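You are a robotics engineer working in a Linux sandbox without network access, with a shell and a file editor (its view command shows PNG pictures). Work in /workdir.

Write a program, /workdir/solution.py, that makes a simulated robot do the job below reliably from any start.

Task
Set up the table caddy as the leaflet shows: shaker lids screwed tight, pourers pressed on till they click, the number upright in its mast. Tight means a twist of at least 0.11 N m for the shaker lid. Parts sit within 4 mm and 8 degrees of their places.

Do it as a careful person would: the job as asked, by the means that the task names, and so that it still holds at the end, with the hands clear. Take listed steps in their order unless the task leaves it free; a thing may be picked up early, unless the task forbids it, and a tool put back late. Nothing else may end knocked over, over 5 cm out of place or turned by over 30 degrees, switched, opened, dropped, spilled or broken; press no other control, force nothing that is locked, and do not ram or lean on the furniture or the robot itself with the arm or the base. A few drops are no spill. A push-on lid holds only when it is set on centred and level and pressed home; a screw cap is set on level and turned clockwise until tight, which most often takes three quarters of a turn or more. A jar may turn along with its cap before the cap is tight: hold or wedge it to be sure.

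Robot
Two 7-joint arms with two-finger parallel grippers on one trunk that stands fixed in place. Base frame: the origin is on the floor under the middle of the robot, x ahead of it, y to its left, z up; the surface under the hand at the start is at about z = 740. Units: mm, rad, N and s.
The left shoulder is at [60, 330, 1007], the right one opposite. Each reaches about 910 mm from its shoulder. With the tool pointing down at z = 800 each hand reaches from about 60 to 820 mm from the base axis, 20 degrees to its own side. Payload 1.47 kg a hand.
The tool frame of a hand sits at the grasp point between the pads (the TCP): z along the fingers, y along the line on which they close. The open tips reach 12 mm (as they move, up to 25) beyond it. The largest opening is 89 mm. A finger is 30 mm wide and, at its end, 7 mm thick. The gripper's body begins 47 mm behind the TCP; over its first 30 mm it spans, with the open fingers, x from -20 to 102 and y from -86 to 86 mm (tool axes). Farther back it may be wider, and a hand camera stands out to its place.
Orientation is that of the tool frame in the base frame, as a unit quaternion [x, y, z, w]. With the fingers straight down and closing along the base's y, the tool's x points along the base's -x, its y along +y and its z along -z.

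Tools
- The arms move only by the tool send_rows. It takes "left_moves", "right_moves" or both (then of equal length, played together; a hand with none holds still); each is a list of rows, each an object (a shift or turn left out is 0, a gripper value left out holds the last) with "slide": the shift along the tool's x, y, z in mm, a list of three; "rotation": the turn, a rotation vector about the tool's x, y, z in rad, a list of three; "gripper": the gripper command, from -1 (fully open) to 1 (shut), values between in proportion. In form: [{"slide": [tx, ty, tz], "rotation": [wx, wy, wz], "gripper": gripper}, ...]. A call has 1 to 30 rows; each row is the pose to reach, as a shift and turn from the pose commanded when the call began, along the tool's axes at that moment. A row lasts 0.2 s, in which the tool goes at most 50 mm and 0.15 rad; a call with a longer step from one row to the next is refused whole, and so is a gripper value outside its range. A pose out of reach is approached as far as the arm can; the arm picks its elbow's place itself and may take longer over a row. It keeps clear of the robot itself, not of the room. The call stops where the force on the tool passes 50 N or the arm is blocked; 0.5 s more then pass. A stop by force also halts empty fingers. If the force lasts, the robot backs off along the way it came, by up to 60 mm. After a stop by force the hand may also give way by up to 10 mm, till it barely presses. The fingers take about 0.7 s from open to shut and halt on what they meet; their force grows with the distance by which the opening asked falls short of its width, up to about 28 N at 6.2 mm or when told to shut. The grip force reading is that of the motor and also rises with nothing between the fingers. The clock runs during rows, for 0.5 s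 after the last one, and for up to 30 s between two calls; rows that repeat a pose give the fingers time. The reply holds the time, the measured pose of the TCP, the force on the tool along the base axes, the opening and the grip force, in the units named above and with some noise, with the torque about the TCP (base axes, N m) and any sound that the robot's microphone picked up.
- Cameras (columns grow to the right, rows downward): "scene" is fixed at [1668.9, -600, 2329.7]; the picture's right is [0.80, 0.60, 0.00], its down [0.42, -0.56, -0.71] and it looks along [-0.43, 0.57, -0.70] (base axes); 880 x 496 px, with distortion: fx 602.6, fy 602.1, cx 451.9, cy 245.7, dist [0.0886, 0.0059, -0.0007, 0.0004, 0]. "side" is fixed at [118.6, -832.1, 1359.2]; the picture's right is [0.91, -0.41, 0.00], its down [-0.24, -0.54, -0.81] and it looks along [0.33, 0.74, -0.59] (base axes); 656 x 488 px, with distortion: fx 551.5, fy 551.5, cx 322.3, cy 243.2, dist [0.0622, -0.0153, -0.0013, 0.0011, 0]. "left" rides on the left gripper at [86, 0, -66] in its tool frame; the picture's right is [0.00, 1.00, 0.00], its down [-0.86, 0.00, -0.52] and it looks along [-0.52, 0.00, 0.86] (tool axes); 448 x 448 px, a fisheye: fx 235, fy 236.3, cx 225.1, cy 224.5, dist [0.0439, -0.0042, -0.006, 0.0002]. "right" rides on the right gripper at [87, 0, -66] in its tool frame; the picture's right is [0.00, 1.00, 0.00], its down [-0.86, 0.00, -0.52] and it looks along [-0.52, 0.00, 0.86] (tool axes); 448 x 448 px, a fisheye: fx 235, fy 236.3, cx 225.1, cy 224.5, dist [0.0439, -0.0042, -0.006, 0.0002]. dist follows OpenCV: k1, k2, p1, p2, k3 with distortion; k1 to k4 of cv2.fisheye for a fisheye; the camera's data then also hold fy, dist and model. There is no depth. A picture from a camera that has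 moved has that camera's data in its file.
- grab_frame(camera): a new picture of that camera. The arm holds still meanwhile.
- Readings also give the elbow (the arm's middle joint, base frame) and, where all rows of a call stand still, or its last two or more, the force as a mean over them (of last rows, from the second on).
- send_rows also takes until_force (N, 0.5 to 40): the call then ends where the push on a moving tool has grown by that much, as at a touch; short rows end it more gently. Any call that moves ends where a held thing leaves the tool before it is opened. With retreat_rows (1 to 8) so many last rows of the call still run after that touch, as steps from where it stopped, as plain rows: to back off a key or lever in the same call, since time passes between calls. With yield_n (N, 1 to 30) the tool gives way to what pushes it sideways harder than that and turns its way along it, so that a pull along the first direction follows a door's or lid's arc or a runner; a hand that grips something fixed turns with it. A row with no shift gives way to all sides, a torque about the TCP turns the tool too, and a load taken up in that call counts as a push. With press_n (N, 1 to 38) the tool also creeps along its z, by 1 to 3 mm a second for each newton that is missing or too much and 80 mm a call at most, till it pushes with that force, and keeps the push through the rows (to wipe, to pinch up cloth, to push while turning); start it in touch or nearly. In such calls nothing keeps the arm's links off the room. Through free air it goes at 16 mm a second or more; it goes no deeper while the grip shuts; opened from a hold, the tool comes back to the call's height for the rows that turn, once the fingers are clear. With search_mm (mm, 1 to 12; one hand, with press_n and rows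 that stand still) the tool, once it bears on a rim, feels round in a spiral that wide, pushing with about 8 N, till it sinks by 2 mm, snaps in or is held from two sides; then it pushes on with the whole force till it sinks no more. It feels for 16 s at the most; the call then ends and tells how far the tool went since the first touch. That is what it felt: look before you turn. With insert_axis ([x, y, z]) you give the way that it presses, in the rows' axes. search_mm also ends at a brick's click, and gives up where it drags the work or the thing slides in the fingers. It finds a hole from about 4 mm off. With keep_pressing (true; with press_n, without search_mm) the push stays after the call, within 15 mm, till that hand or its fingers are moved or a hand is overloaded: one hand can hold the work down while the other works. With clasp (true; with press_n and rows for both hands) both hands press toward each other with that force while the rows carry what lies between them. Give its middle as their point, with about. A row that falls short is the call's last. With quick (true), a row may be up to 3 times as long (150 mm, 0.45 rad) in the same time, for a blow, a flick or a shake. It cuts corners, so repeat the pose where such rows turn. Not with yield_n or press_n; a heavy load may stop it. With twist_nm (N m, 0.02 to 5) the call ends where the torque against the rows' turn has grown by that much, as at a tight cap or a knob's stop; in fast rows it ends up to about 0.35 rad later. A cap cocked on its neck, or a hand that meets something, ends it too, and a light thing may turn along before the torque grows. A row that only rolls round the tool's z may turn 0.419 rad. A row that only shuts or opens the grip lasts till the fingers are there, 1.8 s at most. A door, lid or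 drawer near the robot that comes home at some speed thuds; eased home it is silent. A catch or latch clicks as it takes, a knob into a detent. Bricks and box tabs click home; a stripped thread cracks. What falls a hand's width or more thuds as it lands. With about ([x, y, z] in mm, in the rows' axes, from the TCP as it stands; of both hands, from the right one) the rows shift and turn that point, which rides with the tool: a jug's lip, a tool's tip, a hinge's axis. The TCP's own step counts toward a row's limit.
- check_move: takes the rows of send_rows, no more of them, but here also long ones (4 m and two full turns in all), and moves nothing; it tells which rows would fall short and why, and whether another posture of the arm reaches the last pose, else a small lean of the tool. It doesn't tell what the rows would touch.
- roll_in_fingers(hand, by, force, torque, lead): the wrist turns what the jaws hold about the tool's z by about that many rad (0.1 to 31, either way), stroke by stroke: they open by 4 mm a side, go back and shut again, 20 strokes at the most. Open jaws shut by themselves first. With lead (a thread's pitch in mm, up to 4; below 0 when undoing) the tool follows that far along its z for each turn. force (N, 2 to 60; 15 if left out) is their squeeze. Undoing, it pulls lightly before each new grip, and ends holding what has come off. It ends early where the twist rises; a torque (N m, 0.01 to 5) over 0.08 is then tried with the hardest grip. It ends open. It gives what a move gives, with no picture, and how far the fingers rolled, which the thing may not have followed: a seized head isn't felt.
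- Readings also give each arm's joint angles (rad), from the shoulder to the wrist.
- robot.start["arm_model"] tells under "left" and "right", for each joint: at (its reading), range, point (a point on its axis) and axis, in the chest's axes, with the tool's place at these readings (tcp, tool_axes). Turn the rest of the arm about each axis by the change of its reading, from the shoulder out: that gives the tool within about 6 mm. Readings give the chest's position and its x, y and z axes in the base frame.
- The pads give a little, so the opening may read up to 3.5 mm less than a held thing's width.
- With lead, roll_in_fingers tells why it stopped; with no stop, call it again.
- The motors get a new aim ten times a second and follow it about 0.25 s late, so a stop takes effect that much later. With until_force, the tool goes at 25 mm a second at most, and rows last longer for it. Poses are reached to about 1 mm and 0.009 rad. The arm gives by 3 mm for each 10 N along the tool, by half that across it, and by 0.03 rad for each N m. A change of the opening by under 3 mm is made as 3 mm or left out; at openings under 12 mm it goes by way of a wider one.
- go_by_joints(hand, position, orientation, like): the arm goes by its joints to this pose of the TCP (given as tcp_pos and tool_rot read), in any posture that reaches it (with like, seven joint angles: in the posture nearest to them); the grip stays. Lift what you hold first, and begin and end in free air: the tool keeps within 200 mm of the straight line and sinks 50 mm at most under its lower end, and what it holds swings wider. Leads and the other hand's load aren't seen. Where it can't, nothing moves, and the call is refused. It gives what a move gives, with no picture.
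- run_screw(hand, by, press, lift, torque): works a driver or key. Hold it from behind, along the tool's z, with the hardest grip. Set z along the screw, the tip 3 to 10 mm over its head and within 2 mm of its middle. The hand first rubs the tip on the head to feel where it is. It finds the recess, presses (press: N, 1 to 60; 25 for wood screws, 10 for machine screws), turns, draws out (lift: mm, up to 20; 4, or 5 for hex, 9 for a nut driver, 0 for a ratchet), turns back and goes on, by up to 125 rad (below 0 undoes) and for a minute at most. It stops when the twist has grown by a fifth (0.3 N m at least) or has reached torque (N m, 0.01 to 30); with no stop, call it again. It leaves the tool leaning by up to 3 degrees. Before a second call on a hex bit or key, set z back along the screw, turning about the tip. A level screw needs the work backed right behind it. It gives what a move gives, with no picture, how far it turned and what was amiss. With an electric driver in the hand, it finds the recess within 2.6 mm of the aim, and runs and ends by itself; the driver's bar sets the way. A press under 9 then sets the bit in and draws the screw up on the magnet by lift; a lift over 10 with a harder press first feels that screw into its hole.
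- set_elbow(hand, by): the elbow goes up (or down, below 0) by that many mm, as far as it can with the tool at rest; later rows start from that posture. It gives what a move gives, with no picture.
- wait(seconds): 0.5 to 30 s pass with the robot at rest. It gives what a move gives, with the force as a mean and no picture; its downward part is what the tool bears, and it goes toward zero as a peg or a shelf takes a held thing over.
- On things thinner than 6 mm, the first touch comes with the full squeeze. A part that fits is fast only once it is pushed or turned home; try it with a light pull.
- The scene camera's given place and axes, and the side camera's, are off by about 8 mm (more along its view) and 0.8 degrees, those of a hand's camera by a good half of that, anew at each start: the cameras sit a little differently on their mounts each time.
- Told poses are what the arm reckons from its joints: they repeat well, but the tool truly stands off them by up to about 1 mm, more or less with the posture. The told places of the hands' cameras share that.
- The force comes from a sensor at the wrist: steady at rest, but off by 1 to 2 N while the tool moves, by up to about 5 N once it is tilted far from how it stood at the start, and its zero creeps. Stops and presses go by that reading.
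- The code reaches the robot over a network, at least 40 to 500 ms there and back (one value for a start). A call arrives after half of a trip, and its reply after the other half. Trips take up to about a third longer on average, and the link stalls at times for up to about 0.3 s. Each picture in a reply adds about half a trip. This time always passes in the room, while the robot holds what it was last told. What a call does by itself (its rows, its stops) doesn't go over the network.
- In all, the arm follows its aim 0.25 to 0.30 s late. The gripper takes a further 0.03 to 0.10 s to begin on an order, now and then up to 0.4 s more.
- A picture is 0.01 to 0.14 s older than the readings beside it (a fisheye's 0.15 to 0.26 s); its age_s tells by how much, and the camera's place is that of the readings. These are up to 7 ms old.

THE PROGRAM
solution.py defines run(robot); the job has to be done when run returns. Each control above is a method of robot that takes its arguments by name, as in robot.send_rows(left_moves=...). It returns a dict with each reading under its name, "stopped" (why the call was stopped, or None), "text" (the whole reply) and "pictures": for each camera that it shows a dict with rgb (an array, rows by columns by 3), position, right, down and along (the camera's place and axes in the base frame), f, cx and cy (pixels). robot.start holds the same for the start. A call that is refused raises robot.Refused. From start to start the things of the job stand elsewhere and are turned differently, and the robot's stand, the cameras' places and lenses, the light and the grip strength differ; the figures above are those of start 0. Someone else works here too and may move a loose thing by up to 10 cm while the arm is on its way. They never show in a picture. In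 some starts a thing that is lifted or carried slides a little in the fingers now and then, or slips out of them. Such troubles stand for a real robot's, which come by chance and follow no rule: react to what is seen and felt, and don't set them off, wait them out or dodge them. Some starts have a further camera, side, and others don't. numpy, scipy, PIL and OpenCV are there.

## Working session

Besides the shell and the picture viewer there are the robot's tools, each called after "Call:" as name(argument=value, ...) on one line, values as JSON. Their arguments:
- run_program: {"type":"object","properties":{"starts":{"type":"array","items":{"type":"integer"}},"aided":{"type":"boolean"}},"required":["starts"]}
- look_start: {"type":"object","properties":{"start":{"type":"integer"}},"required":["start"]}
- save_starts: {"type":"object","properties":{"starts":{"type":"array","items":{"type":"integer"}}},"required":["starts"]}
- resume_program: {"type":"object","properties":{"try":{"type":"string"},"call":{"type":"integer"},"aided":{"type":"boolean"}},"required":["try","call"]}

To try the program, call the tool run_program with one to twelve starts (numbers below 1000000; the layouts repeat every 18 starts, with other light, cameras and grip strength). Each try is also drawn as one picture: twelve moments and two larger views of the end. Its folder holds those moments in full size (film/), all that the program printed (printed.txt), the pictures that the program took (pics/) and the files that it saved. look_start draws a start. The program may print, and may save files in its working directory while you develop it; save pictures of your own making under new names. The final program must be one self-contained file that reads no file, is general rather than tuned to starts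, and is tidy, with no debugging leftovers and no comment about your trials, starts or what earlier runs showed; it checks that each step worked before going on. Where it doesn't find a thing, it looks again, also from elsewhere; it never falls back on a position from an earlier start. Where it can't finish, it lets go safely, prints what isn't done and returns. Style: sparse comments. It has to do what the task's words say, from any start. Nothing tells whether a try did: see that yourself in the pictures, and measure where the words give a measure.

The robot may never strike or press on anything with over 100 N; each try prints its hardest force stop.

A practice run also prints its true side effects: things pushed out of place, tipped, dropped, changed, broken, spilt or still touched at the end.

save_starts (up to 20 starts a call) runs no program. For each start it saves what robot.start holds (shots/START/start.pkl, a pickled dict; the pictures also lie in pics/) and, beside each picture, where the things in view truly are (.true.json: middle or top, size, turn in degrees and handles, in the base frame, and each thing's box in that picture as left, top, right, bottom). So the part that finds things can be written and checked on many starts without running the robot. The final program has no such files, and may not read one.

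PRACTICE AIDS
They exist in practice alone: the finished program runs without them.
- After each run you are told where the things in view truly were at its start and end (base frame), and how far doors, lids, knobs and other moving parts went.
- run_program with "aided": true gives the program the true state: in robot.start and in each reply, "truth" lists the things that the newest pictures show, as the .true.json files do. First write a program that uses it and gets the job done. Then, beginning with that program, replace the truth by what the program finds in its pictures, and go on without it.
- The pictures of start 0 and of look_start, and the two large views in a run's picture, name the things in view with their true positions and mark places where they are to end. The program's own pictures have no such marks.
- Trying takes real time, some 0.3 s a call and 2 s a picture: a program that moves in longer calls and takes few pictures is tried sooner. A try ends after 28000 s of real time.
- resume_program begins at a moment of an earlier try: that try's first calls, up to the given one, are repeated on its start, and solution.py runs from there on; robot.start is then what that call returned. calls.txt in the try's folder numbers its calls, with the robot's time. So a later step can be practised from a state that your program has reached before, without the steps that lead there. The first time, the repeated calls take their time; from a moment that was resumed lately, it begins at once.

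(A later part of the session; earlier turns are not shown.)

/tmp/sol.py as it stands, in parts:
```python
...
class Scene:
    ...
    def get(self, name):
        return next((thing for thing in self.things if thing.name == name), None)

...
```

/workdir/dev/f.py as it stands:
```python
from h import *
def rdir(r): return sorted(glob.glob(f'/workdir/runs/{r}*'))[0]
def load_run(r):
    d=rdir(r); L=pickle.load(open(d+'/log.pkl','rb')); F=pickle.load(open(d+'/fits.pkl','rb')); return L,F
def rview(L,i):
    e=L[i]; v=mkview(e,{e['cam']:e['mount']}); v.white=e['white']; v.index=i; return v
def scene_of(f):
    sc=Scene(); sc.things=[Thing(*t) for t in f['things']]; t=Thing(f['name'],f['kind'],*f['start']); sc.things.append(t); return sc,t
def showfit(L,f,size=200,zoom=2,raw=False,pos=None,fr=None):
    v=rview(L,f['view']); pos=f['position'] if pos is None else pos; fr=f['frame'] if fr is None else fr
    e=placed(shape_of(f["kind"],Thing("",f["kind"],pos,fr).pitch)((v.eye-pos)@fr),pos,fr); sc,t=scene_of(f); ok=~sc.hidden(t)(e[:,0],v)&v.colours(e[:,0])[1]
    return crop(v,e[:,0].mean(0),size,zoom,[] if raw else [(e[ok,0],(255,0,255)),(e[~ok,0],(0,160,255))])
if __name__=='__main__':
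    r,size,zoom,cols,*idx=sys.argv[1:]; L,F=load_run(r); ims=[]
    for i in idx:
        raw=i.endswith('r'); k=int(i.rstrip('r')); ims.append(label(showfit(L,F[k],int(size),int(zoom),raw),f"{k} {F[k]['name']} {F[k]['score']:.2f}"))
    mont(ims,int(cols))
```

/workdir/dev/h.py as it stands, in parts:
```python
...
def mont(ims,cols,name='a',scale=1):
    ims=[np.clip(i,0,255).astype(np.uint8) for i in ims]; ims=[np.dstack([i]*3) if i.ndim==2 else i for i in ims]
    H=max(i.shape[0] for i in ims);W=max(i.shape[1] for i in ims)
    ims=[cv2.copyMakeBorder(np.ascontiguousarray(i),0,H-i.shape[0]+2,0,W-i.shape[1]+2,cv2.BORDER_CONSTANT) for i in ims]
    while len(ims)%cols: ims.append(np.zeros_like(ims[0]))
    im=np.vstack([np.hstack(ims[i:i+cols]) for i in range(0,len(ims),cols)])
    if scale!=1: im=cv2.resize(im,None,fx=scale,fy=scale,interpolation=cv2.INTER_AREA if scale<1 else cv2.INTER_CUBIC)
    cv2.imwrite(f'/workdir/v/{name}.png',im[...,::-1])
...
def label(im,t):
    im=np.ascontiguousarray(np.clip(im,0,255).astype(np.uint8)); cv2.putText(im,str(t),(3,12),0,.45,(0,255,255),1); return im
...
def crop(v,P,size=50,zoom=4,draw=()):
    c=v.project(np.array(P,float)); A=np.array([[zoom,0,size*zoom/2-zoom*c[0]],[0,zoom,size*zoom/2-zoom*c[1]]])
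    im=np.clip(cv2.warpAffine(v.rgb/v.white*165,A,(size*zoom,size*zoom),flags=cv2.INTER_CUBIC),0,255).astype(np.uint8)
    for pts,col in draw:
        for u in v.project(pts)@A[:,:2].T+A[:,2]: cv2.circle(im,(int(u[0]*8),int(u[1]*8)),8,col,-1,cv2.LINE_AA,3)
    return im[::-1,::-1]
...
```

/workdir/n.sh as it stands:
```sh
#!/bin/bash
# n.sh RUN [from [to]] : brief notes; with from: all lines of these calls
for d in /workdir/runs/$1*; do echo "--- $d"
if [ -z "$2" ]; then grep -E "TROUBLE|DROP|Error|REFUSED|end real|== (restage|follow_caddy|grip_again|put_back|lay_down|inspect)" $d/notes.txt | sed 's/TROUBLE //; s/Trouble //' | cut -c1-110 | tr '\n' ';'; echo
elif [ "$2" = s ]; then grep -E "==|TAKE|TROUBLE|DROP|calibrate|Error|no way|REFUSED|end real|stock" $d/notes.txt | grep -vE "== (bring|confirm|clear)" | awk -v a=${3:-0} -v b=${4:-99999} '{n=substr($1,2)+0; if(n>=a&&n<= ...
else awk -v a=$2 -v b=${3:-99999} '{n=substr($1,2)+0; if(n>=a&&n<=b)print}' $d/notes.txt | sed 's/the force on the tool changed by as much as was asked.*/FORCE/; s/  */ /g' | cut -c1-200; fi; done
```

View /workdir/runs/035_start37/film.png

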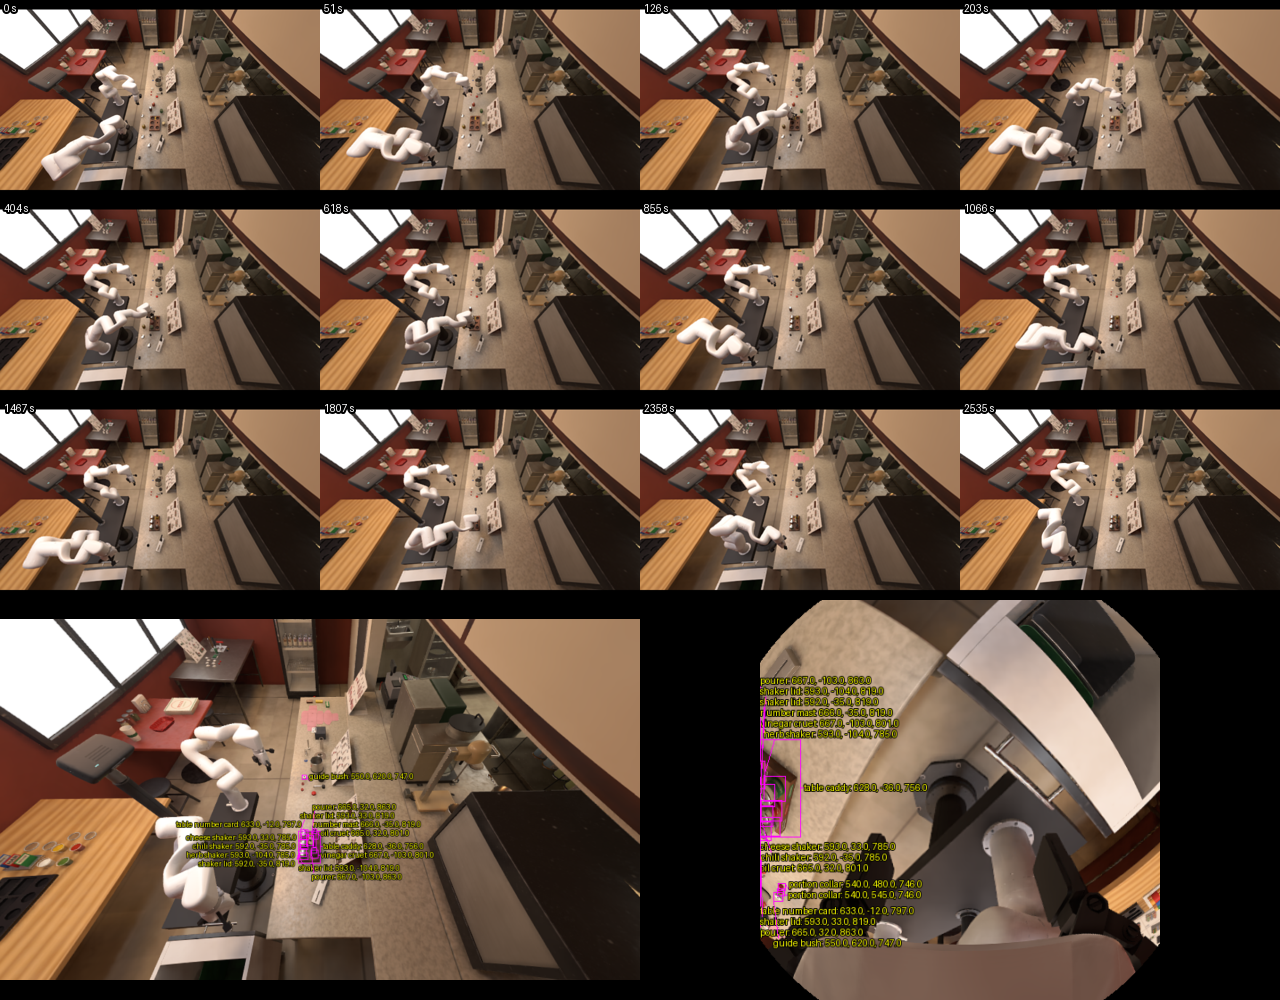

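```bash
cd /workdir && ./n.sh 035_start37 755 836 | grep -vE "caddy v" | cut -c1-170; cd dev; python3 f.py 035_start37 200 3 4 442r 443 446r 446
```

```text
--- /workdir/runs/035_start37
[755 1674s] > r 7 {'until_force': 12} [ 720.4 -269.8 928.7] 69.6 16.0 F [0.0, 0.1, -0.2] Tz 0.0 w 35.6 j67 [1.086, -1.218] 
[756 1674s] look 102
[756 1674s] fit 349 holder v 102 (12, 12, 0, 0, 0, 4) score 0.67 seen 0.98 d [0.7 0.4 0. ] err [-0.6 -1.1 0. ] tilt 0.0/0
[756 1674s] fit 350 holder v 102 (2.5, 2.5, 2.5, 0, 0, 0.6666666666666666) score 0.67 seen 0.98 d [ 0.7 0.5 -0.2] err [-0.6 -1.1 -0.2] tilt 0.0/0
[756 1674s] fit 351 mast v 102 (0, 4, 0, 0, 0, 6) score 0.50 seen 0.90 d [-0. 0.2 0. ] err [ 0.3 -1. 0.5] tilt 0.0/0
[756 1674s] fit 352 mast v 102 (0.0, 2.5, 2.5, 0, 0, 1.0) score 0.52 seen 0.90 d [-0. 0.2 -1.1] err [ 0.4 -1. -0.6] tilt 0.0/0
[757 1677s] > r 3 [ 720.6 -271.1 916.8] 69.6 16.0 F [-0.1, -0.1, -0.2] Tz -0.01 w 35.6 j67 [1.058, -1.225] 
[758 1680s] > r 9 {'until_force': 8} [ 721.2 -270.9 883.5] 69.6 16.0 F [0.0, 0.2, 0.0] Tz -0.01 w 35.6 j67 [0.983, -1.237] 
[759 1680s] look 103
[759 1680s] fit 353 mast v 103 (0, 5, 0, 0, 0, 6) score 0.48 seen 0.86 d [-0. 0.3 0. ] err [ 0.6 -1.1 0.5] tilt 0.0/0
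[759 1680s] fit 354 mast v 103 (0.0, 2.5, 2.5, 0, 0, 1.0) score 0.49 seen 0.89 d [-0. 0.3 -3.4] err [ 0.6 -1.1 -2.9] tilt 0.0/0
[760 1682s] > r 1 {'g': 1} [ 721.3 -271. 883.7] 69.6 16.0 F [0.1, 0.2, -0.2] Tz -0.01 w 12.0 j67 [0.983, -1.237] 
[761 1685s] > r 5 [ 721.3 -271.5 911.7] 69.6 16.0 F [0.1, 0.2, -0.6] Tz -0.01 w 12.0 j67 [1.047, -1.227] 
[761 1685s] == bring right 
[763 1687s] > r 3 [ 720.7 -272. 935.9] 69.6 16.0 F [0.0, 0.2, -0.8] Tz -0.01 w 12.0 j67 [1.103, -1.218] 
[764 1691s] > r 16 [ 664.5 -38.6 1005.4] 90.4 16.0 F [-0.2, 0.3, -0.5] Tz -0.02 w 12.0 j67 [1.311, -1.127] 
[765 1697s] > r 19 {'until_force': 12} [665.1 -38.9 922.6] 90.4 16.0 F [-0.3, 0.3, -0.7] Tz -0.02 w 12.0 j67 [1.091, -1.157] 
[766 1697s] look 104
[766 1697s] HELD 356 mast v 104 0.44 0.44 0.43 0.44 0.43 0.44 d [-0. 0.1 -1. ] err [ 0.1 -0.8 -1.6] tilt 0.1/0
[767 1700s] > r 3 [664.9 -39.8 923.6] 90.4 16.0 F [-0.2, 0.3, -0.7] Tz -0.02 w 12.0 j67 [1.093, -1.159] 
[768 1705s] > r 18 {'until_force': 4} [665.8 -39.4 886.7] 90.4 16.0 F [-0.4, 0.3, 0.2] Tz -0.02 w 12.0 j67 [1.011, -1.169] FORCE
[769 1705s] look 105
[769 1705s] == confirm right 
[770 1707s] > r 3 [665.9 -39.4 886.7] 90.4 16.0 F [-0.4, 0.4, -0.2] Tz -0.02 w 12.0 j67 [1.011, -1.169] 
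[771 1709s] > r 1 {'g': 0.41} [665.9 -39.4 886.7] 90.4 16.0 F [-0.3, 0.4, -0.3] Tz -0.02 w 26.4 j67 [1.011, -1.169] 
[772 1711s] > r 6 [665.6 -39.5 931.4] 90.4 16.0 F [-0.4, 0.4, -0.2] Tz -0.04 w 26.4 j67 [1.115, -1.157] 
[773 1711s] look 106
[773 1711s] fit 373 mast v 106 (4, 4, 0, 0, 0, 4) score 0.45 seen 0.83 d [-1.8 -0.4 0. ] err [-2.4 -1.2 0.5] tilt 0.0/0
[773 1711s] == slot_card card
[774 1711s] TAKE card right cost 2.1 yaw 70 lean 16 set -270
[775 1714s] > r 1 {'g': 0.39} [665.6 -39.5 931.3] 90.4 16.0 F [-0.3, 0.3, -0.2] Tz -0.03 w 26.4 j67 [1.115, -1.157] 
[777 1717s] > r 3 [665.2 -39.4 960.7] 90.4 16.0 F [-0.5, 0.1, -0.2] Tz -0.04 w 26.4 j67 [1.185, -1.147] 
[778 1720s] > r 14 [ 691.1 -351.2 881.2] 69.4 15.9 F [-0.2, 0.4, -0.1] Tz -0.02 w 26.4 j67 [0.965, -1.377] 
[779 1723s] > r 9 {'until_force': 12} [ 690.8 -351.4 849.9] 69.4 15.9 F [-0.2, 0.3, -0.1] Tz -0.02 w 26.4 j67 [0.899, -1.389] 
[780 1723s] look 107
[780 1723s] fit 374 holder v 107 (12, 12, 0, 0, 0, 4) score 0.74 seen 0.73 d [-0.2 0.3 0. ] err [-0.2 -1. 0. ] tilt 0.0/0
[780 1723s] fit 375 holder v 107 (2.5, 2.5, 2.5, 0, 0, 0.6666666666666666) score 0.78 seen 0.73 d [-0.6 0.4 -1.2] err [-0.1 -0.7 -1.2] tilt 0.0/0
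[780 1723s] fit 376 card v 107 (0, 4, 0, 0, 0, 6) score 0.57 seen 0.85 d [ 0. -0.3 0. ] err [-0.3 -1.1 0. ] tilt 0.0/0
[780 1723s] fit 377 card v 107 (0.0, 2.5, 2.5, 0, 0, 1.0) score 0.58 seen 0.84 d [-0. -0.3 -1.9] err [-0.3 -1.1 -1.9] tilt 0.0/0
[781 1726s] > r 3 [ 690.7 -350.4 838. ] 69.0 15.9 F [-0.1, 0.1, -0.1] Tz -0.02 w 26.4 j67 [0.867, -1.384] 
[782 1729s] > r 9 {'until_force': 8} [ 690.8 -350.5 805.4] 69.0 16.0 F [0.0, 0.2, -0.1] Tz -0.02 w 26.4 j67 [0.805, -1.395] 
[783 1729s] look 108
[783 1729s] fit 378 card v 108 (0, 5, 0, 0, 0, 6) score 0.70 seen 0.85 d [0. 0.4 0. ] err [ 0.1 -1.3 0. ] tilt 0.0/0
[783 1729s] fit 379 card v 108 (0.0, 2.5, 2.5, 0, 0, 1.0) score 0.70 seen 0.85 d [-0. 0.4 -0. ] err [ 0.1 -1.3 -0. ] tilt 0.0/0
[784 1732s] > r 1 {'g': 1} [ 690.9 -350.5 805.4] 69.0 16.0 F [0.1, 0.2, -0.2] Tz -0.01 w 2.8 j67 [0.805, -1.395] 
[785 1734s] > r 5 [ 691. -350.5 833. ] 69.0 16.0 F [0.0, 0.3, -0.2] Tz -0.01 w 2.8 j67 [0.859, -1.386] 
[785 1734s] == bring right 
[787 1736s] > r 4 [ 690.6 -350.4 877.8] 69.0 16.0 F [0.0, 0.3, -0.2] Tz -0.02 w 2.8 j67 [0.955, -1.368] 
[788 1740s] > r 15 [665.4 -40.3 992.2] 90.1 16.0 F [-0.5, 0.2, -0.3] Tz -0.03 w 2.8 j67 [1.276, -1.133] 
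[789 1743s] > r 7 {'until_force': 12} [665.5 -39.9 968. ] 90.2 15.9 F [-0.5, 0.6, -0.2] Tz -0.03 w 2.8 j67 [1.21, -1.141] 
[790 1743s] look 109
[790 1743s] HELD 381 card v 109 0.83 0.84 0.83 0.79 0.65 0.68 d [-0. -0.2 -1. ] err [ 0.7 -1.1 -1.4] tilt 0.1/0
[790 1743s] fit 394 mast v 109 (0, 5, 0, 0, 0, 6) score 0.58 seen 0.52 d [-0. -1.6 0. ] err [-2.2 -0.8 0.5] tilt 0.0/0
[790 1743s] fit 395 mast v 109 (0.0, 2.5, 2.5, 0, 0, 1.0) score 0.59 seen 0.52 d [-0. -1.6 0.1] err [-2.3 -0.8 0.6] tilt 0.0/0
[791 1746s] > r 3 [663.4 -39.8 969.5] 86.3 16.1 F [-0.3, 0.5, -0.2] Tz -0.04 w 2.8 j67 [1.169, -1.077] 
[791 1746s] == enter_slot right 
[792 1748s] > r 4 [662.4 -46.5 968.9] 86.2 30.3 F [-0.9, 0.1, -0.1] Tz -0.08 w 2.8 j67 [0.983, -1.271] 
[793 1750s] > r 5 [663. -46.2 961. ] 86.2 30.3 F [-0.8, 0.0, 0.1] Tz -0.09 w 2.8 j67 [0.965, -1.278] 
[794 1754s] > r 18 {'until_force': 2} [662.8 -46.4 954. ] 86.2 30.2 F [-0.3, 0.0, 0.7] Tz -0.04 w 2.8 j67 [0.949, -1.283] FORCE
[795 1755s] > r 4 [661.9 -46.3 968.3] 86.2 30.3 F [-0.7, 0.1, -0.2] Tz -0.06 w 2.8 j67 [0.979, -1.272] 
[796 1758s] > r 5 [662.2 -46.3 960.4] 86.2 30.3 F [-0.6, 0.1, -0.1] Tz -0.06 w 2.8 j67 [0.962, -1.278] 
[797 1761s] > r 17 {'until_force': 2} [662.2 -46.3 954. ] 86.2 30.2 F [-0.9, 0.2, 0.8] Tz -0.07 w 2.8 j67 [0.948, -1.283] FORCE
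[798 1763s] > r 4 [663.1 -46.7 968.8] 86.2 30.3 F [-0.7, 0.0, -0.2] Tz -0.07 w 2.8 j67 [0.983, -1.271] 
[799 1765s] > r 5 [663.5 -46.4 960.8] 86.2 30.3 F [-0.8, 0.2, 0.0] Tz -0.08 w 2.8 j67 [0.965, -1.278] 
[800 1769s] > r 17 {'until_force': 2} [663.5 -46.5 954. ] 86.2 30.2 F [-0.3, 0.1, 0.6] Tz -0.04 w 2.8 j67 [0.951, -1.283] FORCE
[801 1770s] > r 4 [660.5 -45.7 968.5] 86.2 29.7 F [-0.8, 0.0, -0.2] Tz -0.08 w 2.8 j67 [0.983, -1.264] 
[802 1773s] > r 5 [660.9 -45.6 960.9] 86.2 29.7 F [-0.7, 0.2, -0.3] Tz -0.06 w 2.8 j67 [0.965, -1.271] 
[803 1776s] > r 18 {'until_force': 2} [660.7 -45.7 954. ] 86.2 29.7 F [-0.6, 0.0, 0.8] Tz -0.06 w 2.8 j67 [0.951, -1.276] FORCE
[804 1778s] > r 4 [665.3 -45.9 968.9] 86.3 30.4 F [-0.7, 0.1, 0.0] Tz -0.07 w 2.8 j67 [0.986, -1.269] 
[805 1780s] > r 5 [665.2 -45.9 960.8] 86.2 30.2 F [-0.7, 0.1, 0.1] Tz -0.07 w 2.8 j67 [0.969, -1.276] 
[806 1784s] > r 17 {'until_force': 2} [665.4 -45.9 953.9] 86.2 30.2 F [-0.7, 0.0, 0.7] Tz -0.06 w 2.8 j67 [0.953, -1.281] FORCE
[807 1786s] > r 5 [665.2 -46. 975.8] 86.3 30.2 F [-0.9, -0.1, -0.1] Tz -0.07 w 2.8 j67 [1.002, -1.264] 
[807 1786s] == bring right 
[809 1788s] > r 3 [664.6 -46. 996.6] 86.2 30.2 F [-0.7, -0.1, -0.2] Tz -0.07 w 2.8 j67 [1.051, -1.244] 
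[810 1790s] > r 4 [662.7 -39.7 997. ] 86.4 15.9 F [0.0, 0.4, -0.2] Tz -0.02 w 2.8 j67 [1.244, -1.066] 
[811 1792s] > r 8 {'until_force': 12} [662.5 -39.8 969.6] 86.4 15.9 F [-0.4, 0.1, -0.1] Tz -0.03 w 2.8 j67 [1.169, -1.075] 
[812 1792s] look 110
[812 1792s] HELD 397 card v 110 0.83 0.83 0.83 0.77 0.62 0.65 d [ 0. -0.1 0.4] err [ 0.1 -1.1 -0.4] tilt 0.3/0
[812 1792s] fit 410 mast v 110 (0, 5, 0, 0, 0, 6) score 0.50 seen 0.51 d [-0. 4.5 0. ] err [ 2.2 -1. 0.5] tilt 0.0/0
[812 1792s] fit 411 mast v 110 (0.0, 2.5, 2.5, 0, 0, 1.0) score 0.50 seen 0.51 d [-0. 4.6 -1.3] err [ 2.3 -1. -0.8] tilt 0.0/0
[813 1796s] > r 4 [668.3 -40.2 969. ] 94.9 15.9 F [-0.1, 0.2, 0.1] Tz -0.02 w 2.8 j67 [1.271, -1.216] 
[813 1796s] == enter_slot right 
[814 1797s] > r 4 [668.8 -46.5 968.1] 95.0 30.0 F [-0.8, 0.2, -0.2] Tz -0.07 w 2.8 j67 [1.121, -1.379] 
[815 1800s] > r 5 [668.6 -46.1 960.8] 95.1 30.1 F [-0.7, 0.2, 0.1] Tz -0.07 w 2.8 j67 [1.103, -1.384] 
[816 1803s] > r 18 {'until_force': 2} [668.9 -46.4 953.9] 95.1 30.1 F [-0.6, 0.0, 0.7] Tz -0.06 w 2.8 j67 [1.089, -1.391] FORCE
[817 1805s] > r 4 [667.9 -46.4 968.5] 95.1 30.1 F [-0.8, 0.1, -0.1] Tz -0.08 w 2.8 j67 [1.119, -1.379] 
[818 1807s] > r 5 [667.9 -46.1 960.3] 95.1 30.1 F [-0.9, 0.1, 0.1] Tz -0.07 w 2.8 j67 [1.101, -1.386] 
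[819 1811s] > r 17 {'until_force': 2} [668.3 -46.3 954. ] 95.1 30.1 F [-0.8, -0.2, 0.5] Tz -0.08 w 2.8 j67 [1.087, -1.391] FORCE
[820 1812s] > r 4 [669.9 -46.4 968.5] 94.6 30.1 F [-0.8, 0.0, -0.2] Tz -0.07 w 2.8 j67 [1.117, -1.372] 
[821 1814s] > r 5 [670. -46.2 960.5] 94.6 30.1 F [-1.0, 0.0, -0.1] Tz -0.09 w 2.8 j67 [1.098, -1.377] 
[822 1818s] > r 18 {'until_force': 2} [670. -46.6 953.8] 94.6 30.0 F [-0.6, 0.0, 0.5] Tz -0.06 w 2.8 j67 [1.084, -1.384] FORCE
[823 1820s] > r 4 [667.2 -45.9 968.3] 94.5 30.1 F [-0.9, 0.2, -0.3] Tz -0.08 w 2.8 j67 [1.122, -1.368] 
[824 1822s] > r 5 [667.2 -45.9 960.8] 94.5 30.1 F [-0.8, -0.1, 0.2] Tz -0.08 w 2.8 j67 [1.107, -1.374] 
[825 1826s] > r 18 {'until_force': 2} [667.6 -46.2 954. ] 94.5 30.1 F [-0.9, 0.2, 0.6] Tz -0.08 w 2.8 j67 [1.091, -1.379] FORCE
[826 1828s] > r 4 [670.5 -45. 968. ] 95.1 29.9 F [-0.8, -0.1, 0.0] Tz -0.08 w 2.8 j67 [1.127, -1.375] 
[827 1830s] > r 5 [670. -45.2 960. ] 95.1 29.9 F [-1.0, 0.1, 0.0] Tz -0.1 w 2.8 j67 [1.108, -1.382] 
[828 1833s] > r 17 {'until_force': 2} [670.3 -45.3 954. ] 95.1 29.9 F [-0.8, -0.2, 0.6] Tz -0.08 w 2.8 j67 [1.094, -1.388] FORCE
[829 1835s] > r 5 [670.3 -44.9 975.6] 95.1 29.9 F [-0.8, 0.0, 0.0] Tz -0.09 w 2.8 j67 [1.145, -1.368] 
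[829 1835s] == bring right 
[831 1838s] > r 3 [669.7 -44.3 996.4] 95.1 29.9 F [-1.0, 0.0, -0.1] Tz -0.09 w 2.8 j67 [1.194, -1.349] 
[832 1840s] > r 4 [668.5 -39.8 996.3] 94.7 16.1 F [-0.5, 0.6, -0.1] Tz -0.03 w 2.8 j67 [1.351, -1.199] 
[833 1842s] > r 8 {'until_force': 12} [668.2 -39.1 968.8] 94.5 16.1 F [-0.4, 0.2, 0.1] Tz -0.03 w 2.8 j67 [1.267, -1.21] 
[834 1842s] look 111
[834 1842s] HELD 413 card v 111 0.86 0.85 0.67 0.79 0.67 0.55 d [-0. -0.2 0.6] err [ 0.2 -0.2 0.4] tilt 0.2/0
[834 1842s] fit 426 mast v 111 (0, 5, 0, 0, 0, 6) score 0.63 seen 0.49 d [-0. -3.5 0. ] err [-0.9 -1.5 0.5] tilt 0.0/0
[834 1842s] fit 427 mast v 111 (0.0, 2.5, 2.5, 0, 0, 1.0) score 0.65 seen 0.49 d [-0. -3.9 -3.8] err [-1.3 -1.6 -3.3] tilt 0.0/0
[835 1845s] > r 3 [663.7 -40.3 968.1] 87.7 16.1 F [-0.2, 0.3, -0.1] Tz -0.03 w 2.8 j67 [1.18, -1.098] 
[835 1845s] == enter_slot right 
[836 1847s] > r 4 [664.2 -46.2 968.1] 87.7 29.8 F [-0.6, 0.3, -0.1] Tz -0.07 w 2.8 j67 [1.009, -1.278] 
```

View /workdir/v/a.png

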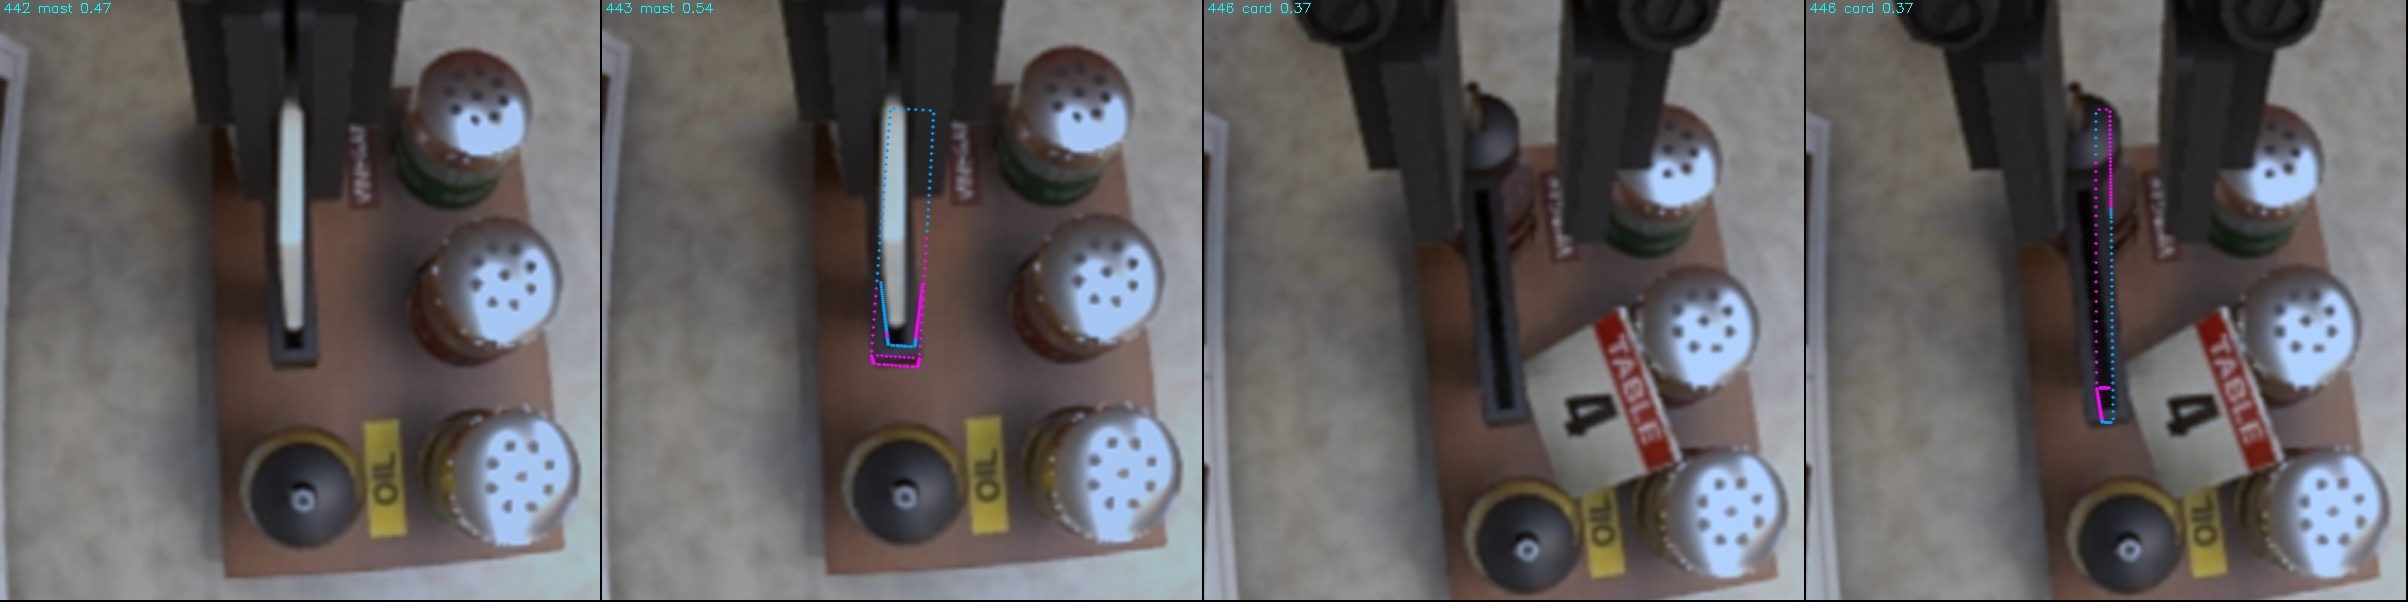

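```bash
cd /workdir && ./n.sh 035_start38 575 606 | grep -vE "caddy v" | cut -c1-190; ./n.sh 035_start39 460 541 | grep -vE "caddy v|^\[(48[3-9]|49|50|51|52|53[0-4])" | cut -c1-250;
```

```text
--- /workdir/runs/035_start38
[575 1262s] > r 3 [510.6 78.2 888. ] 139.9 -0.3 F [-0.7, -2.5, 13.1] Tz 0.02 w 12.9 j67 [1.143, -2.026] 
[576 1264s] > r 3 [511. 78.3 887.8] 139.9 -0.3 F [-1.5, -2.6, 16.1] Tz 0.02 w 12.9 j67 [1.141, -2.026] 
[577 1266s] > r 3 [511.1 78.3 887.7] 139.9 -0.4 F [-1.6, -2.8, 18.3] Tz 0.01 w 12.9 j67 [1.138, -2.028] 
[578 1267s] > r 3 [510.8 78. 886.9] 139.9 -0.3 F [-2.7, -2.6, 21.7] Tz 0.01 w 13.2 j67 [1.131, -2.03] {'heard': 'snap'}
[579 1269s] > r 4 [510.1 77.7 894.6] 140.0 -0.2 F [0.7, -0.8, -0.2] Tz 0.01 w 12.9 j67 [1.171, -2.023] 
[580 1271s] > r 6 [509.2 76.8 934.3] 140.0 -0.2 F [0.8, -1.1, -0.4] Tz 0.02 w 12.9 j67 [1.258, -2.004] 
[580 1271s] == press_pourer vinegar
[580 1271s] == restage pourer 
[582 1276s] > r 3 [508.3 75.7 958.1] 140.0 -0.2 F [0.9, -1.3, -0.3] Tz 0.01 w 12.9 j67 [1.312, -1.993] 
[583 1282s] > r 22 [ 354.4 -329.3 1025.9] -6.2 -0.0 F [1.1, -0.9, -0.1] Tz 0.02 w 12.9 j67 [1.492, -0.391] 
[584 1285s] > r 8 [ 308.7 -451. 1047.5] -50.2 -0.2 F [0.6, -0.9, -0.6] Tz 0.02 w 12.9 j67 [1.541, -0.019] 
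[585 1285s] TAKE pourer left cost 4.2 yaw 354 lean 32 set 20
[586 1287s] > l 1 {'g': -0.1} [ 309.8 449.8 1049.3] 49.9 0.0 F [0.9, 0.2, 0.4] Tz 0.0 w 48.5 j67 [1.496, 0.756] 
[588 1294s] > l 22 [447.8 -54.3 881.7] 7.3 24.6 F [0.7, 0.1, 0.3] Tz -0.03 w 48.5 j67 [0.714, 1.527] 
[589 1296s] > l 8 [ 489.8 -205.4 843.9] -5.9 32.0 F [1.0, -0.2, 0.0] Tz -0.01 w 48.5 j67 [0.726, 1.522] 
[590 1299s] > l 7 {'until_force': 12} [ 489.6 -205.1 820. ] -5.9 32.0 F [1.0, -0.3, 0.1] Tz 0.01 w 48.5 j67 [0.693, 1.56] 
[591 1299s] look 77
[591 1299s] fit 252 pourer v 77 (12, 12, 0, 0, 0, 12) score 0.75 seen 1.00 d [1.2 0.7 0. ] err [-0.8 -0.2 -0. ] tilt 116.0/115
[591 1299s] fit 253 pourer v 77 (2.5, 2.5, 2.5, 0, 0, 2.0) score 0.75 seen 1.00 d [1. 0.7 0.6] err [-0.6 -0.2 0.6] tilt 116.0/115
[592 1302s] > l 3 [ 490. -205.7 808.6] -7.0 32.1 F [1.2, -0.2, 0.1] Tz -0.01 w 48.5 j67 [0.675, 1.564] 
[593 1305s] > l 10 {'until_force': 8} [ 489.6 -205.6 770.4] -7.0 32.1 F [0.9, -0.1, 0.3] Tz -0.01 w 48.5 j67 [0.627, 1.625] 
[594 1305s] look 78
[594 1305s] fit 254 pourer v 78 (5, 5, 0, 0, 0, 12) score 0.62 seen 1.00 d [ 0. -0.5 0. ] err [-0.7 -0.5 -0. ] tilt 116.0/115
[594 1305s] fit 255 pourer v 78 (2.5, 2.5, 2.5, 0, 0, 2.0) score 0.67 seen 1.00 d [-0.5 -0.4 1.8] err [-0.2 -0.6 1.8] tilt 116.0/115
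[595 1307s] > l 1 {'g': 1} [ 489.6 -205.6 770.5] -7.0 32.1 F [1.0, -0.2, 0.3] Tz 0.0 w 29.7 j67 [0.627, 1.625] 
[596 1310s] > l 5 [ 489.5 -205.4 798.5] -7.0 32.1 F [1.0, 0.2, -0.2] Tz -0.04 w 29.7 j67 [0.658, 1.58] 
[596 1310s] == put_down left 
[598 1312s] > l 3 [ 489.5 -205. 810.6] -7.0 32.1 F [1.1, -0.2, -0.1] Tz 0.0 w 29.7 j67 [0.674, 1.56] 
[599 1315s] > l 8 [ 605.2 -148.5 810.3] 20.1 6.2 F [0.9, 0.4, -0.1] Tz -0.01 w 0.0 j67 [1.257, 1.236] the held thing left the tool; the commanded pose is now the 
[600 1317s] > r 0 {'seconds': 1} [ 308.7 -451. 1047.6] -50.1 -0.2 F [0.4, -1.2, -0.6] Tz 0.01 w 12.9 j67 [1.539, -0.019] 
[600 1317s] TROUBLE Trouble the pourer slipped out of the hand
[600 1317s] == clear
[601 1319s] > l 6 [ 605. -148.5 855.4] 20.1 6.4 F [0.3, 0.5, 0.0] Tz -0.02 w 0.0 j67 [1.356, 1.213] 
[601 1319s] TROUBLE Trouble the left hand has no way there
[601 1319s] == clear
[602 1322s] > l 6 [ 603.5 -146.7 900.4] 20.1 6.4 F [1.1, 0.4, -0.5] Tz -0.01 w 0.0 j67 [1.485, 1.155] 
[602 1322s] TROUBLE Trouble the left hand has no way there
[602 1322s] == clear
[603 1324s] > l 6 [ 602.3 -145.3 911.2] 20.2 6.4 F [1.0, 0.3, 0.1] Tz -0.02 w 0.0 j67 [1.52, 1.143] {'left hand out of reach, approached as far as the arm can': 'row 2 (row 2: the arm is str
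[603 1324s] TROUBLE Trouble the left hand has no way there
[603 1324s] == clear
[604 1326s] > l 6 [ 601.5 -144.3 915.7] 20.2 6.5 F [0.7, 0.3, 0.1] Tz -0.02 w 0.0 j67 [1.499, 1.138] {'left hand out of reach, approached as far as the arm can': 'row 1 (row 1: the arm is st
[604 1326s] TROUBLE Trouble the left hand has no way there
[604 1326s] == clear
[605 1328s] > l 6 [ 600.4 -143.7 921.3] 20.1 6.4 F [1.2, 0.3, 0.4] Tz -0.01 w 0.0 j67 [1.538, 1.127] {'left hand out of reach, approached as far as the arm can': 'row 1 (row 1: the arm is st
[605 1328s] TROUBLE Trouble the left hand has no way there
[605 1328s] end real 2207
--- /workdir/runs/035_start39
[460 900s] > r 3 [ 458.7 -113.3 886.9] 120.3 -0.1 F [-2.8, -2.3, 27.4] Tz 0.01 w 13.6 j67 [0.836, -1.599] 
[461 902s] > r 3 [ 458.5 -113.5 886. ] 120.1 -0.1 F [-3.3, -2.6, 29.1] Tz 0.01 w 13.6 j67 [0.833, -1.599] {'heard': 'snap'}
[462 904s] > r 4 [ 457.6 -113.7 893.6] 120.3 0.0 F [0.0, -0.3, 0.3] Tz 0.0 w 12.9 j67 [0.881, -1.599] 
[463 906s] > r 6 [ 456.9 -114. 933.7] 120.3 0.1 F [-0.1, -0.3, 0.7] Tz 0.0 w 12.9 j67 [0.997, -1.6] 
[463 906s] == press_pourer vinegar
[463 906s] == restage pourer 
[464 906s] TAKE pourer right cost 2.6 yaw 25 lean 0 set 280
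[465 911s] > r 1 {'g': -0.1} [ 456.9 -114. 933.5] 120.3 0.1 F [-0.2, -0.3, 0.8] Tz 0.01 w 48.8 j67 [0.997, -1.6] 
[467 913s] > r 3 [ 456. -114.4 948.6] 120.3 0.1 F [-0.1, -0.3, 0.7] Tz 0.01 w 48.8 j67 [1.038, -1.6] 
[468 917s] > r 15 [ 613.1 -274.7 960.4] 25.0 -0.1 F [-0.2, 0.0, 0.6] Tz 0.01 w 48.8 j67 [1.166, -0.382] 
[469 922s] > r 22 {'until_force': 12} [ 612.7 -275.3 861.2] 25.0 -0.1 F [-0.2, -0.3, 0.4] Tz 0.01 w 48.8 j67 [0.916, -0.401] 
[470 925s] > r 11 {'until_force': 12} [ 613.1 -274.8 815.7] 25.0 -0.1 F [-0.1, -0.5, 0.5] Tz 0.01 w 48.8 j67 [0.812, -0.412] 
[471 925s] look 56
[471 925s] fit 226 pourer v 56 (12, 12, 0, 0, 0, 12) score 0.75 seen 1.00 d [-0.7 0.1 0. ] err [-1.8 -0.2 0. ] tilt 90.0/90
[471 925s] fit 227 pourer v 56 (2.5, 2.5, 2.5, 0, 0, 2.0) score 0.75 seen 1.00 d [-0.5 0.1 0.3] err [-1.6 -0.2 0.3] tilt 90.0/90
[472 927s] > r 3 [ 612.9 -274.2 804.4] 23.4 -0.0 F [-0.2, -0.4, 0.7] Tz 0.01 w 48.8 j67 [0.78, -0.382] 
[473 930s] > r 10 {'until_force': 8} [ 613.4 -274.7 766.3] 23.4 -0.0 F [-0.1, -0.1, 0.6] Tz 0.02 w 48.8 j67 [0.702, -0.412] 
[474 930s] look 57
[474 930s] fit 228 pourer v 57 (5, 5, 0, 0, 0, 12) score 0.66 seen 1.00 d [-0.3 -0.4 0. ] err [-2. -0. 0.] tilt 90.0/90
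[474 930s] fit 229 pourer v 57 (2.5, 2.5, 2.5, 0, 0, 2.0) score 0.76 seen 1.00 d [ 1.3 -0.3 1.4] err [-0.6 0.5 1.4] tilt 90.0/90
[475 932s] > r 1 {'g': 1} [ 613.5 -274.7 766.5] 23.4 -0.0 F [0.0, 0.0, 0.7] Tz 0.02 w 29.9 j67 [0.702, -0.41] 
[476 934s] > r 5 [ 613. -274.3 795.1] 23.4 -0.0 F [0.0, -0.2, 0.0] Tz 0.01 w 29.7 j67 [0.761, -0.4] 
[476 934s] == put_down right 
[478 936s] > r 7 [ 612.3 -274.4 939.8] 23.4 -0.0 F [-0.2, -0.1, 0.2] Tz 0.01 w 0.0 j67 [1.108, -0.354] the held thing left the tool; the commanded pose is now the {'heard': 'thud'}
[479 938s] > r 0 {'seconds': 1} [ 612.3 -274.4 939.8] 23.4 -0.0 F [0.0, -0.1, 0.2] Tz 0.01 w 0.0 j67 [1.108, -0.354] 
[479 938s] TROUBLE Trouble the pourer slipped out of the hand
[479 938s] == clear
[480 940s] > r 6 [ 611.8 -274. 985. ] 23.4 -0.0 F [0.0, -0.2, 0.3] Tz 0.01 w 0.0 j67 [1.225, -0.347] 
[482 942s] > r 3 [ 611.7 -273.7 1014.4] 23.4 -0.0 F [0.0, -0.1, 0.5] Tz 0.01 w 0.0 j67 [1.306, -0.344] 
[535 1020s] look 70
[535 1020s] fit 230 vinegar v 66 (4, 4, 0, 0, 0, 0) score 0.50 seen 4.00 d [ 0.7 -0.1 0. ] err [-0.6 0.2 0.5] tilt 0.0/0
[535 1020s] fit 231 mast v 66 (4, 4, 0, 0, 0, 4) score 0.56 seen 3.52 d [ 0. -0.1 0. ] err [-1.1 0.2 0.5] tilt 0.0/0
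[535 1020s] fit 232 card v 65 (4, 4, 0, 0, 0, 4) score 0.63 seen 2.33 d [0.4 0.1 0. ] err [-0.8 0.4 0. ] tilt 0.0/0
[535 1020s] fit 233 pourer v 66 (4, 4, 0, 0, 0, 0) score 0.25 seen 3.61 d [4.3 0.2 0. ] err [ 5. 135.5 -0. ] tilt 0.0/0
[535 1020s] stock [] caddy(497,-47) leaflet(593,19) holder(504,-265) herbs*(533,21) chili*(531,-48) cheese*(531,-115) vinegar*(461,21) oil*(458,-114) mast*(504,-220) card*(504,-305) lid*(531,-48) lid*
[535 1020s] == press_pourer vinegar
[535 1020s] == restage pourer 
[536 1020s] TAKE pourer right cost 2.1 yaw 25 lean 0 set 280
[537 1040s] > r 1 {'g': -0.1} [ 386.2 -405. 1010.2] -120.1 0.1 F [-0.1, -0.2, 0.3] Tz 0.0 w 48.8 j67 [1.258, 1.772] 
[539 1046s] > r 22 [ 664.2 -294.4 972.6] 25.2 -0.2 F [-0.1, -0.1, 0.2] Tz 0.0 w 48.8 j67 [1.293, -0.281] 
[540 1053s] > r 8 {'until_force': 12} [ 666.4 -293.8 824.2] 25.4 1.9 F [-0.2, -0.2, 0.3] Tz -0.01 w 48.8 j67 [0.881, -0.25] FORCE
[540 1053s] TROUBLE Trouble the right hand was stopped: stopped in row 7 (right hand): FORCE
[540 1053s] == clear
[541 1055s] > r 6 [ 666.5 -294.3 869.8] 25.4 1.7 F [-0.5, -0.2, 0.2] Tz 0.0 w 48.8 j67 [0.991, -0.272] 
```

```bash
cd /workdir && ./n.sh 035_start39 s 530 740 | cut -c1-400 | head -30; ./n.sh 035_start39 722 733 | cut -c1-200; ls runs/035_start39/film runs/035_start39/pics | head -30; cd dev; python3 - <<'E'
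from f import *
L,F=load_run('035_start39')
print(len(L))
for t in L[-1]['truth']: print(t['name'],t['centre'],t.get('tilt'),t.get('yaw'))
vs=[rview(L,i) for i in (66,67,68,69,len(L)-1)]
mont([label(crop(v,np.array([678,-290,750.]),260,2,[]),str(v.index)) for v in vs],5)
E
```

```text
--- /workdir/runs/035_start39
[535 1020s] stock [] caddy(497,-47) leaflet(593,19) holder(504,-265) herbs*(533,21) chili*(531,-48) cheese*(531,-115) vinegar*(461,21) oil*(458,-114) mast*(504,-220) card*(504,-305) lid*(531,-48) lid*(531,-115) lid*(533,21) pourer*(458,-114) pourer/90(657,-298
[535 1020s] == press_pourer vinegar
[535 1020s] == restage pourer 
[536 1020s] TAKE pourer right cost 2.1 yaw 25 lean 0 set 280
[540 1053s] TROUBLE Trouble the right hand was stopped: stopped in row 7 (right hand): the force on the tool changed by as much as was asked; the commanded pose now lies on the row's line, as far along as the tool got
[598 1142s] stock [] caddy(497,-48) leaflet(593,19) holder(504,-265) herbs*(533,21) chili*(532,-48) cheese*(531,-115) vinegar*(461,21) oil*(458,-114) mast*(504,-220) card*(504,-305) lid*(532,-48) lid*(531,-115) lid*(533,21) pourer*(458,-114) pourer/90(657,-299
[598 1142s] == press_pourer vinegar
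[598 1142s] == restage pourer 
[599 1142s] TAKE pourer right cost 2.1 yaw 25 lean 0 set 280
[604 1188s] TROUBLE Trouble the right hand was stopped: stopped in row 10 (right hand): the force on the tool changed by as much as was asked; the commanded pose now lies on the row's line, as far along as the tool got
[660 1274s] stock [] caddy(496,-47) leaflet(592,19) holder(504,-265) herbs*(532,21) chili*(531,-48) cheese*(531,-115) vinegar*(460,21) oil*(457,-114) mast*(504,-220) card*(504,-305) lid*(531,-48) lid*(531,-115) lid*(532,21) pourer*(457,-114) pourer/90(657,-298
[660 1274s] == press_pourer vinegar
[660 1274s] == restage pourer 
[661 1274s] TAKE pourer right cost 2.1 yaw 26 lean 0 set 280
[666 1320s] TROUBLE Trouble the right hand was stopped: stopped in row 7 (right hand): the force on the tool changed by as much as was asked; the commanded pose now lies on the row's line, as far along as the tool got
[723 1408s] stock [] caddy(496,-47) leaflet(593,19) holder(504,-265) herbs*(532,21) chili*(531,-48) cheese*(531,-115) vinegar*(460,21) oil*(457,-114) mast*(504,-220) card*(504,-305) lid*(531,-48) lid*(531,-115) lid*(532,21) pourer*(457,-114) pourer/90(657,-298
[723 1408s] == press_pourer vinegar
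[723 1408s] == restage pourer 
[724 1408s] TAKE pourer right cost 2.1 yaw 25 lean 0 set 280
[731 1453s] TROUBLE Lost the pourer is not where it was
[737 1464s] end real 2297
--- /workdir/runs/035_start39
[722 1408s] > r 10 [ 386. -404.8 1010.3] -120.1 0.3 F [0.0, -0.3, 0.5] Tz -0.01 w 88.8 j67 [1.326, 2.215] 
[723 1408s] look 109
[723 1408s] fit 242 vinegar v 105 (4, 4, 0, 0, 0, 0) score 0.49 seen 4.00 d [ 0.7 -0.3 0. ] err [-0.9 -0.1 0.5] tilt 0.0/0
[723 1408s] fit 243 mast v 105 (4, 4, 0, 0, 0, 4) score 0.58 seen 3.52 d [-0.1 -0.1 0. ] err [-1.5 0.3 0.5] tilt 0.0/0
[723 1408s] fit 244 card v 104 (4, 4, 0, 0, 0, 4) score 0.61 seen 2.26 d [ 0.2 -0.3 0. ] err [-0.9 0.1 0. ] tilt 0.0/0
[723 1408s] fit 245 pourer v 105 (4, 4, 0, 0, 0, 0) score 0.23 seen 3.59 d [ 4.4 -0.6 0. ] err [ 4.8 134.6 -0. ] tilt 0.0/0
[723 1408s] stock [] caddy(496,-47) leaflet(593,19) holder(504,-265) herbs*(532,21) chili*(531,-48) cheese*(531,-115) vinegar*(460,21) oil*(457,-114) mast*(504,-220) card*(504,-305) lid*(531,-48) lid*
[723 1408s] == press_pourer vinegar
[723 1408s] == restage pourer 
[724 1408s] TAKE pourer right cost 2.1 yaw 25 lean 0 set 280
[725 1436s] > r 1 {'g': -0.1} [ 386. -404.8 1010.3] -120.1 0.3 F [-0.1, -0.2, 0.3] Tz 0.0 w 48.8 j67 [1.326, 2.215] 
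[727 1442s] > r 22 [ 664. -294.9 972.9] 24.8 0.2 F [0.1, -0.1, 0.6] Tz 0.0 w 48.8 j67 [1.337, -0.62] 
[728 1449s] > r 8 {'until_force': 12} [ 665.5 -295.5 821.5] 24.9 2.0 F [-4.6, -1.1, 7.5] Tz 0.06 w 48.8 j67 [0.948, -0.709] 
[729 1449s] look 110
[729 1449s] fit 246 pourer v 110 (12, 12, 0, 0, 0, 12) score 0.72 seen 1.00 d [-0.1 -0.6 0. ] err [-1.5 -0.2 0. ] tilt 90.0/90
[729 1449s] fit 247 pourer v 110 (2.5, 2.5, 2.5, 0, 0, 2.0) score 0.74 seen 1.00 d [-0.7 -0.6 -0.8] err [-2.1 -0.5 -0.8] tilt 90.0/90
[730 1451s] > r 3 [ 664.8 -294.7 813. ] 23.9 3.6 F [-14.0, 0.5, 19.4] Tz 0.49 w 48.8 j67 [0.883, -0.712] 
[731 1453s] > r 12 {'until_force': 8} [ 663.9 -295.2 808. ] 24.3 4.4 F [0.4, 0.0, 1.2] Tz -0.01 w 48.8 j67 [0.86, -0.74] FORCE
[731 1453s] TROUBLE Lost the pourer is not where it was
[732 1454s] > r 1 {'g': -0.1} [ 663.9 -295.2 808.4] 24.3 4.2 F [-0.7, 0.1, 0.9] Tz 0.02 w 48.8 j67 [0.866, -0.737] 
[733 1456s] > r 4 [ 664.1 -294.6 859.2] 24.3 3.8 F [-0.3, 0.0, 0.6] Tz -0.01 w 48.8 j67 [0.988, -0.705] 
[733 1456s] == clear
runs/035_start39/film:
00_0s.png
01_49s.png
02_84s.png
03_144s.png
04_233s.png
05_329s.png
06_508s.png
07_661s.png
08_821s.png
09_1010s.png
10_1185s.png
11_1464s.png

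runs/035_start39/pics:
000_left.json
000_left.png
000_right.json
000_right.png
000_scene.json
000_scene.png
000_side.json
000_side.png
010_left.json
010_left.png
016_left.json
016_left.png
021_left.json
021_left.png
026_left.json
111
table caddy [497.0, -47.0, 756.0] 0 89.0
cheese shaker [532.0, -115.0, 785.0] 0 169.0
chili shaker [532.0, -47.0, 785.0] 0 -104.0
herb shaker [535.0, 21.0, 785.0] 0 -103.0
oil cruet [460.0, -114.0, 801.0] 0 21.0
vinegar cruet [462.0, 21.0, 801.0] 0 20.0
number mast [505.0, -220.0, 815.0] 0 -90.0
table number card [505.0, -305.0, 776.0] 0 -90.0
shaker lid [535.0, 21.0, 819.0] 0 -5.0
shaker lid [532.0, -115.0, 819.0] 0 -9.0
shaker lid [532.0, -47.0, 819.0] 0 -45.0
pourer [460.0, -114.0, 863.0] 0 130.0
pourer [678.0, -290.0, 755.0] 90 -65.0
number holder [505.0, -265.0, 751.0] 0 -90.0
portion collar [340.0, 480.0, 746.0] 0 -90.0
caddy leaflet [688.0, 18.0, 873.0] 0 -91.0
```

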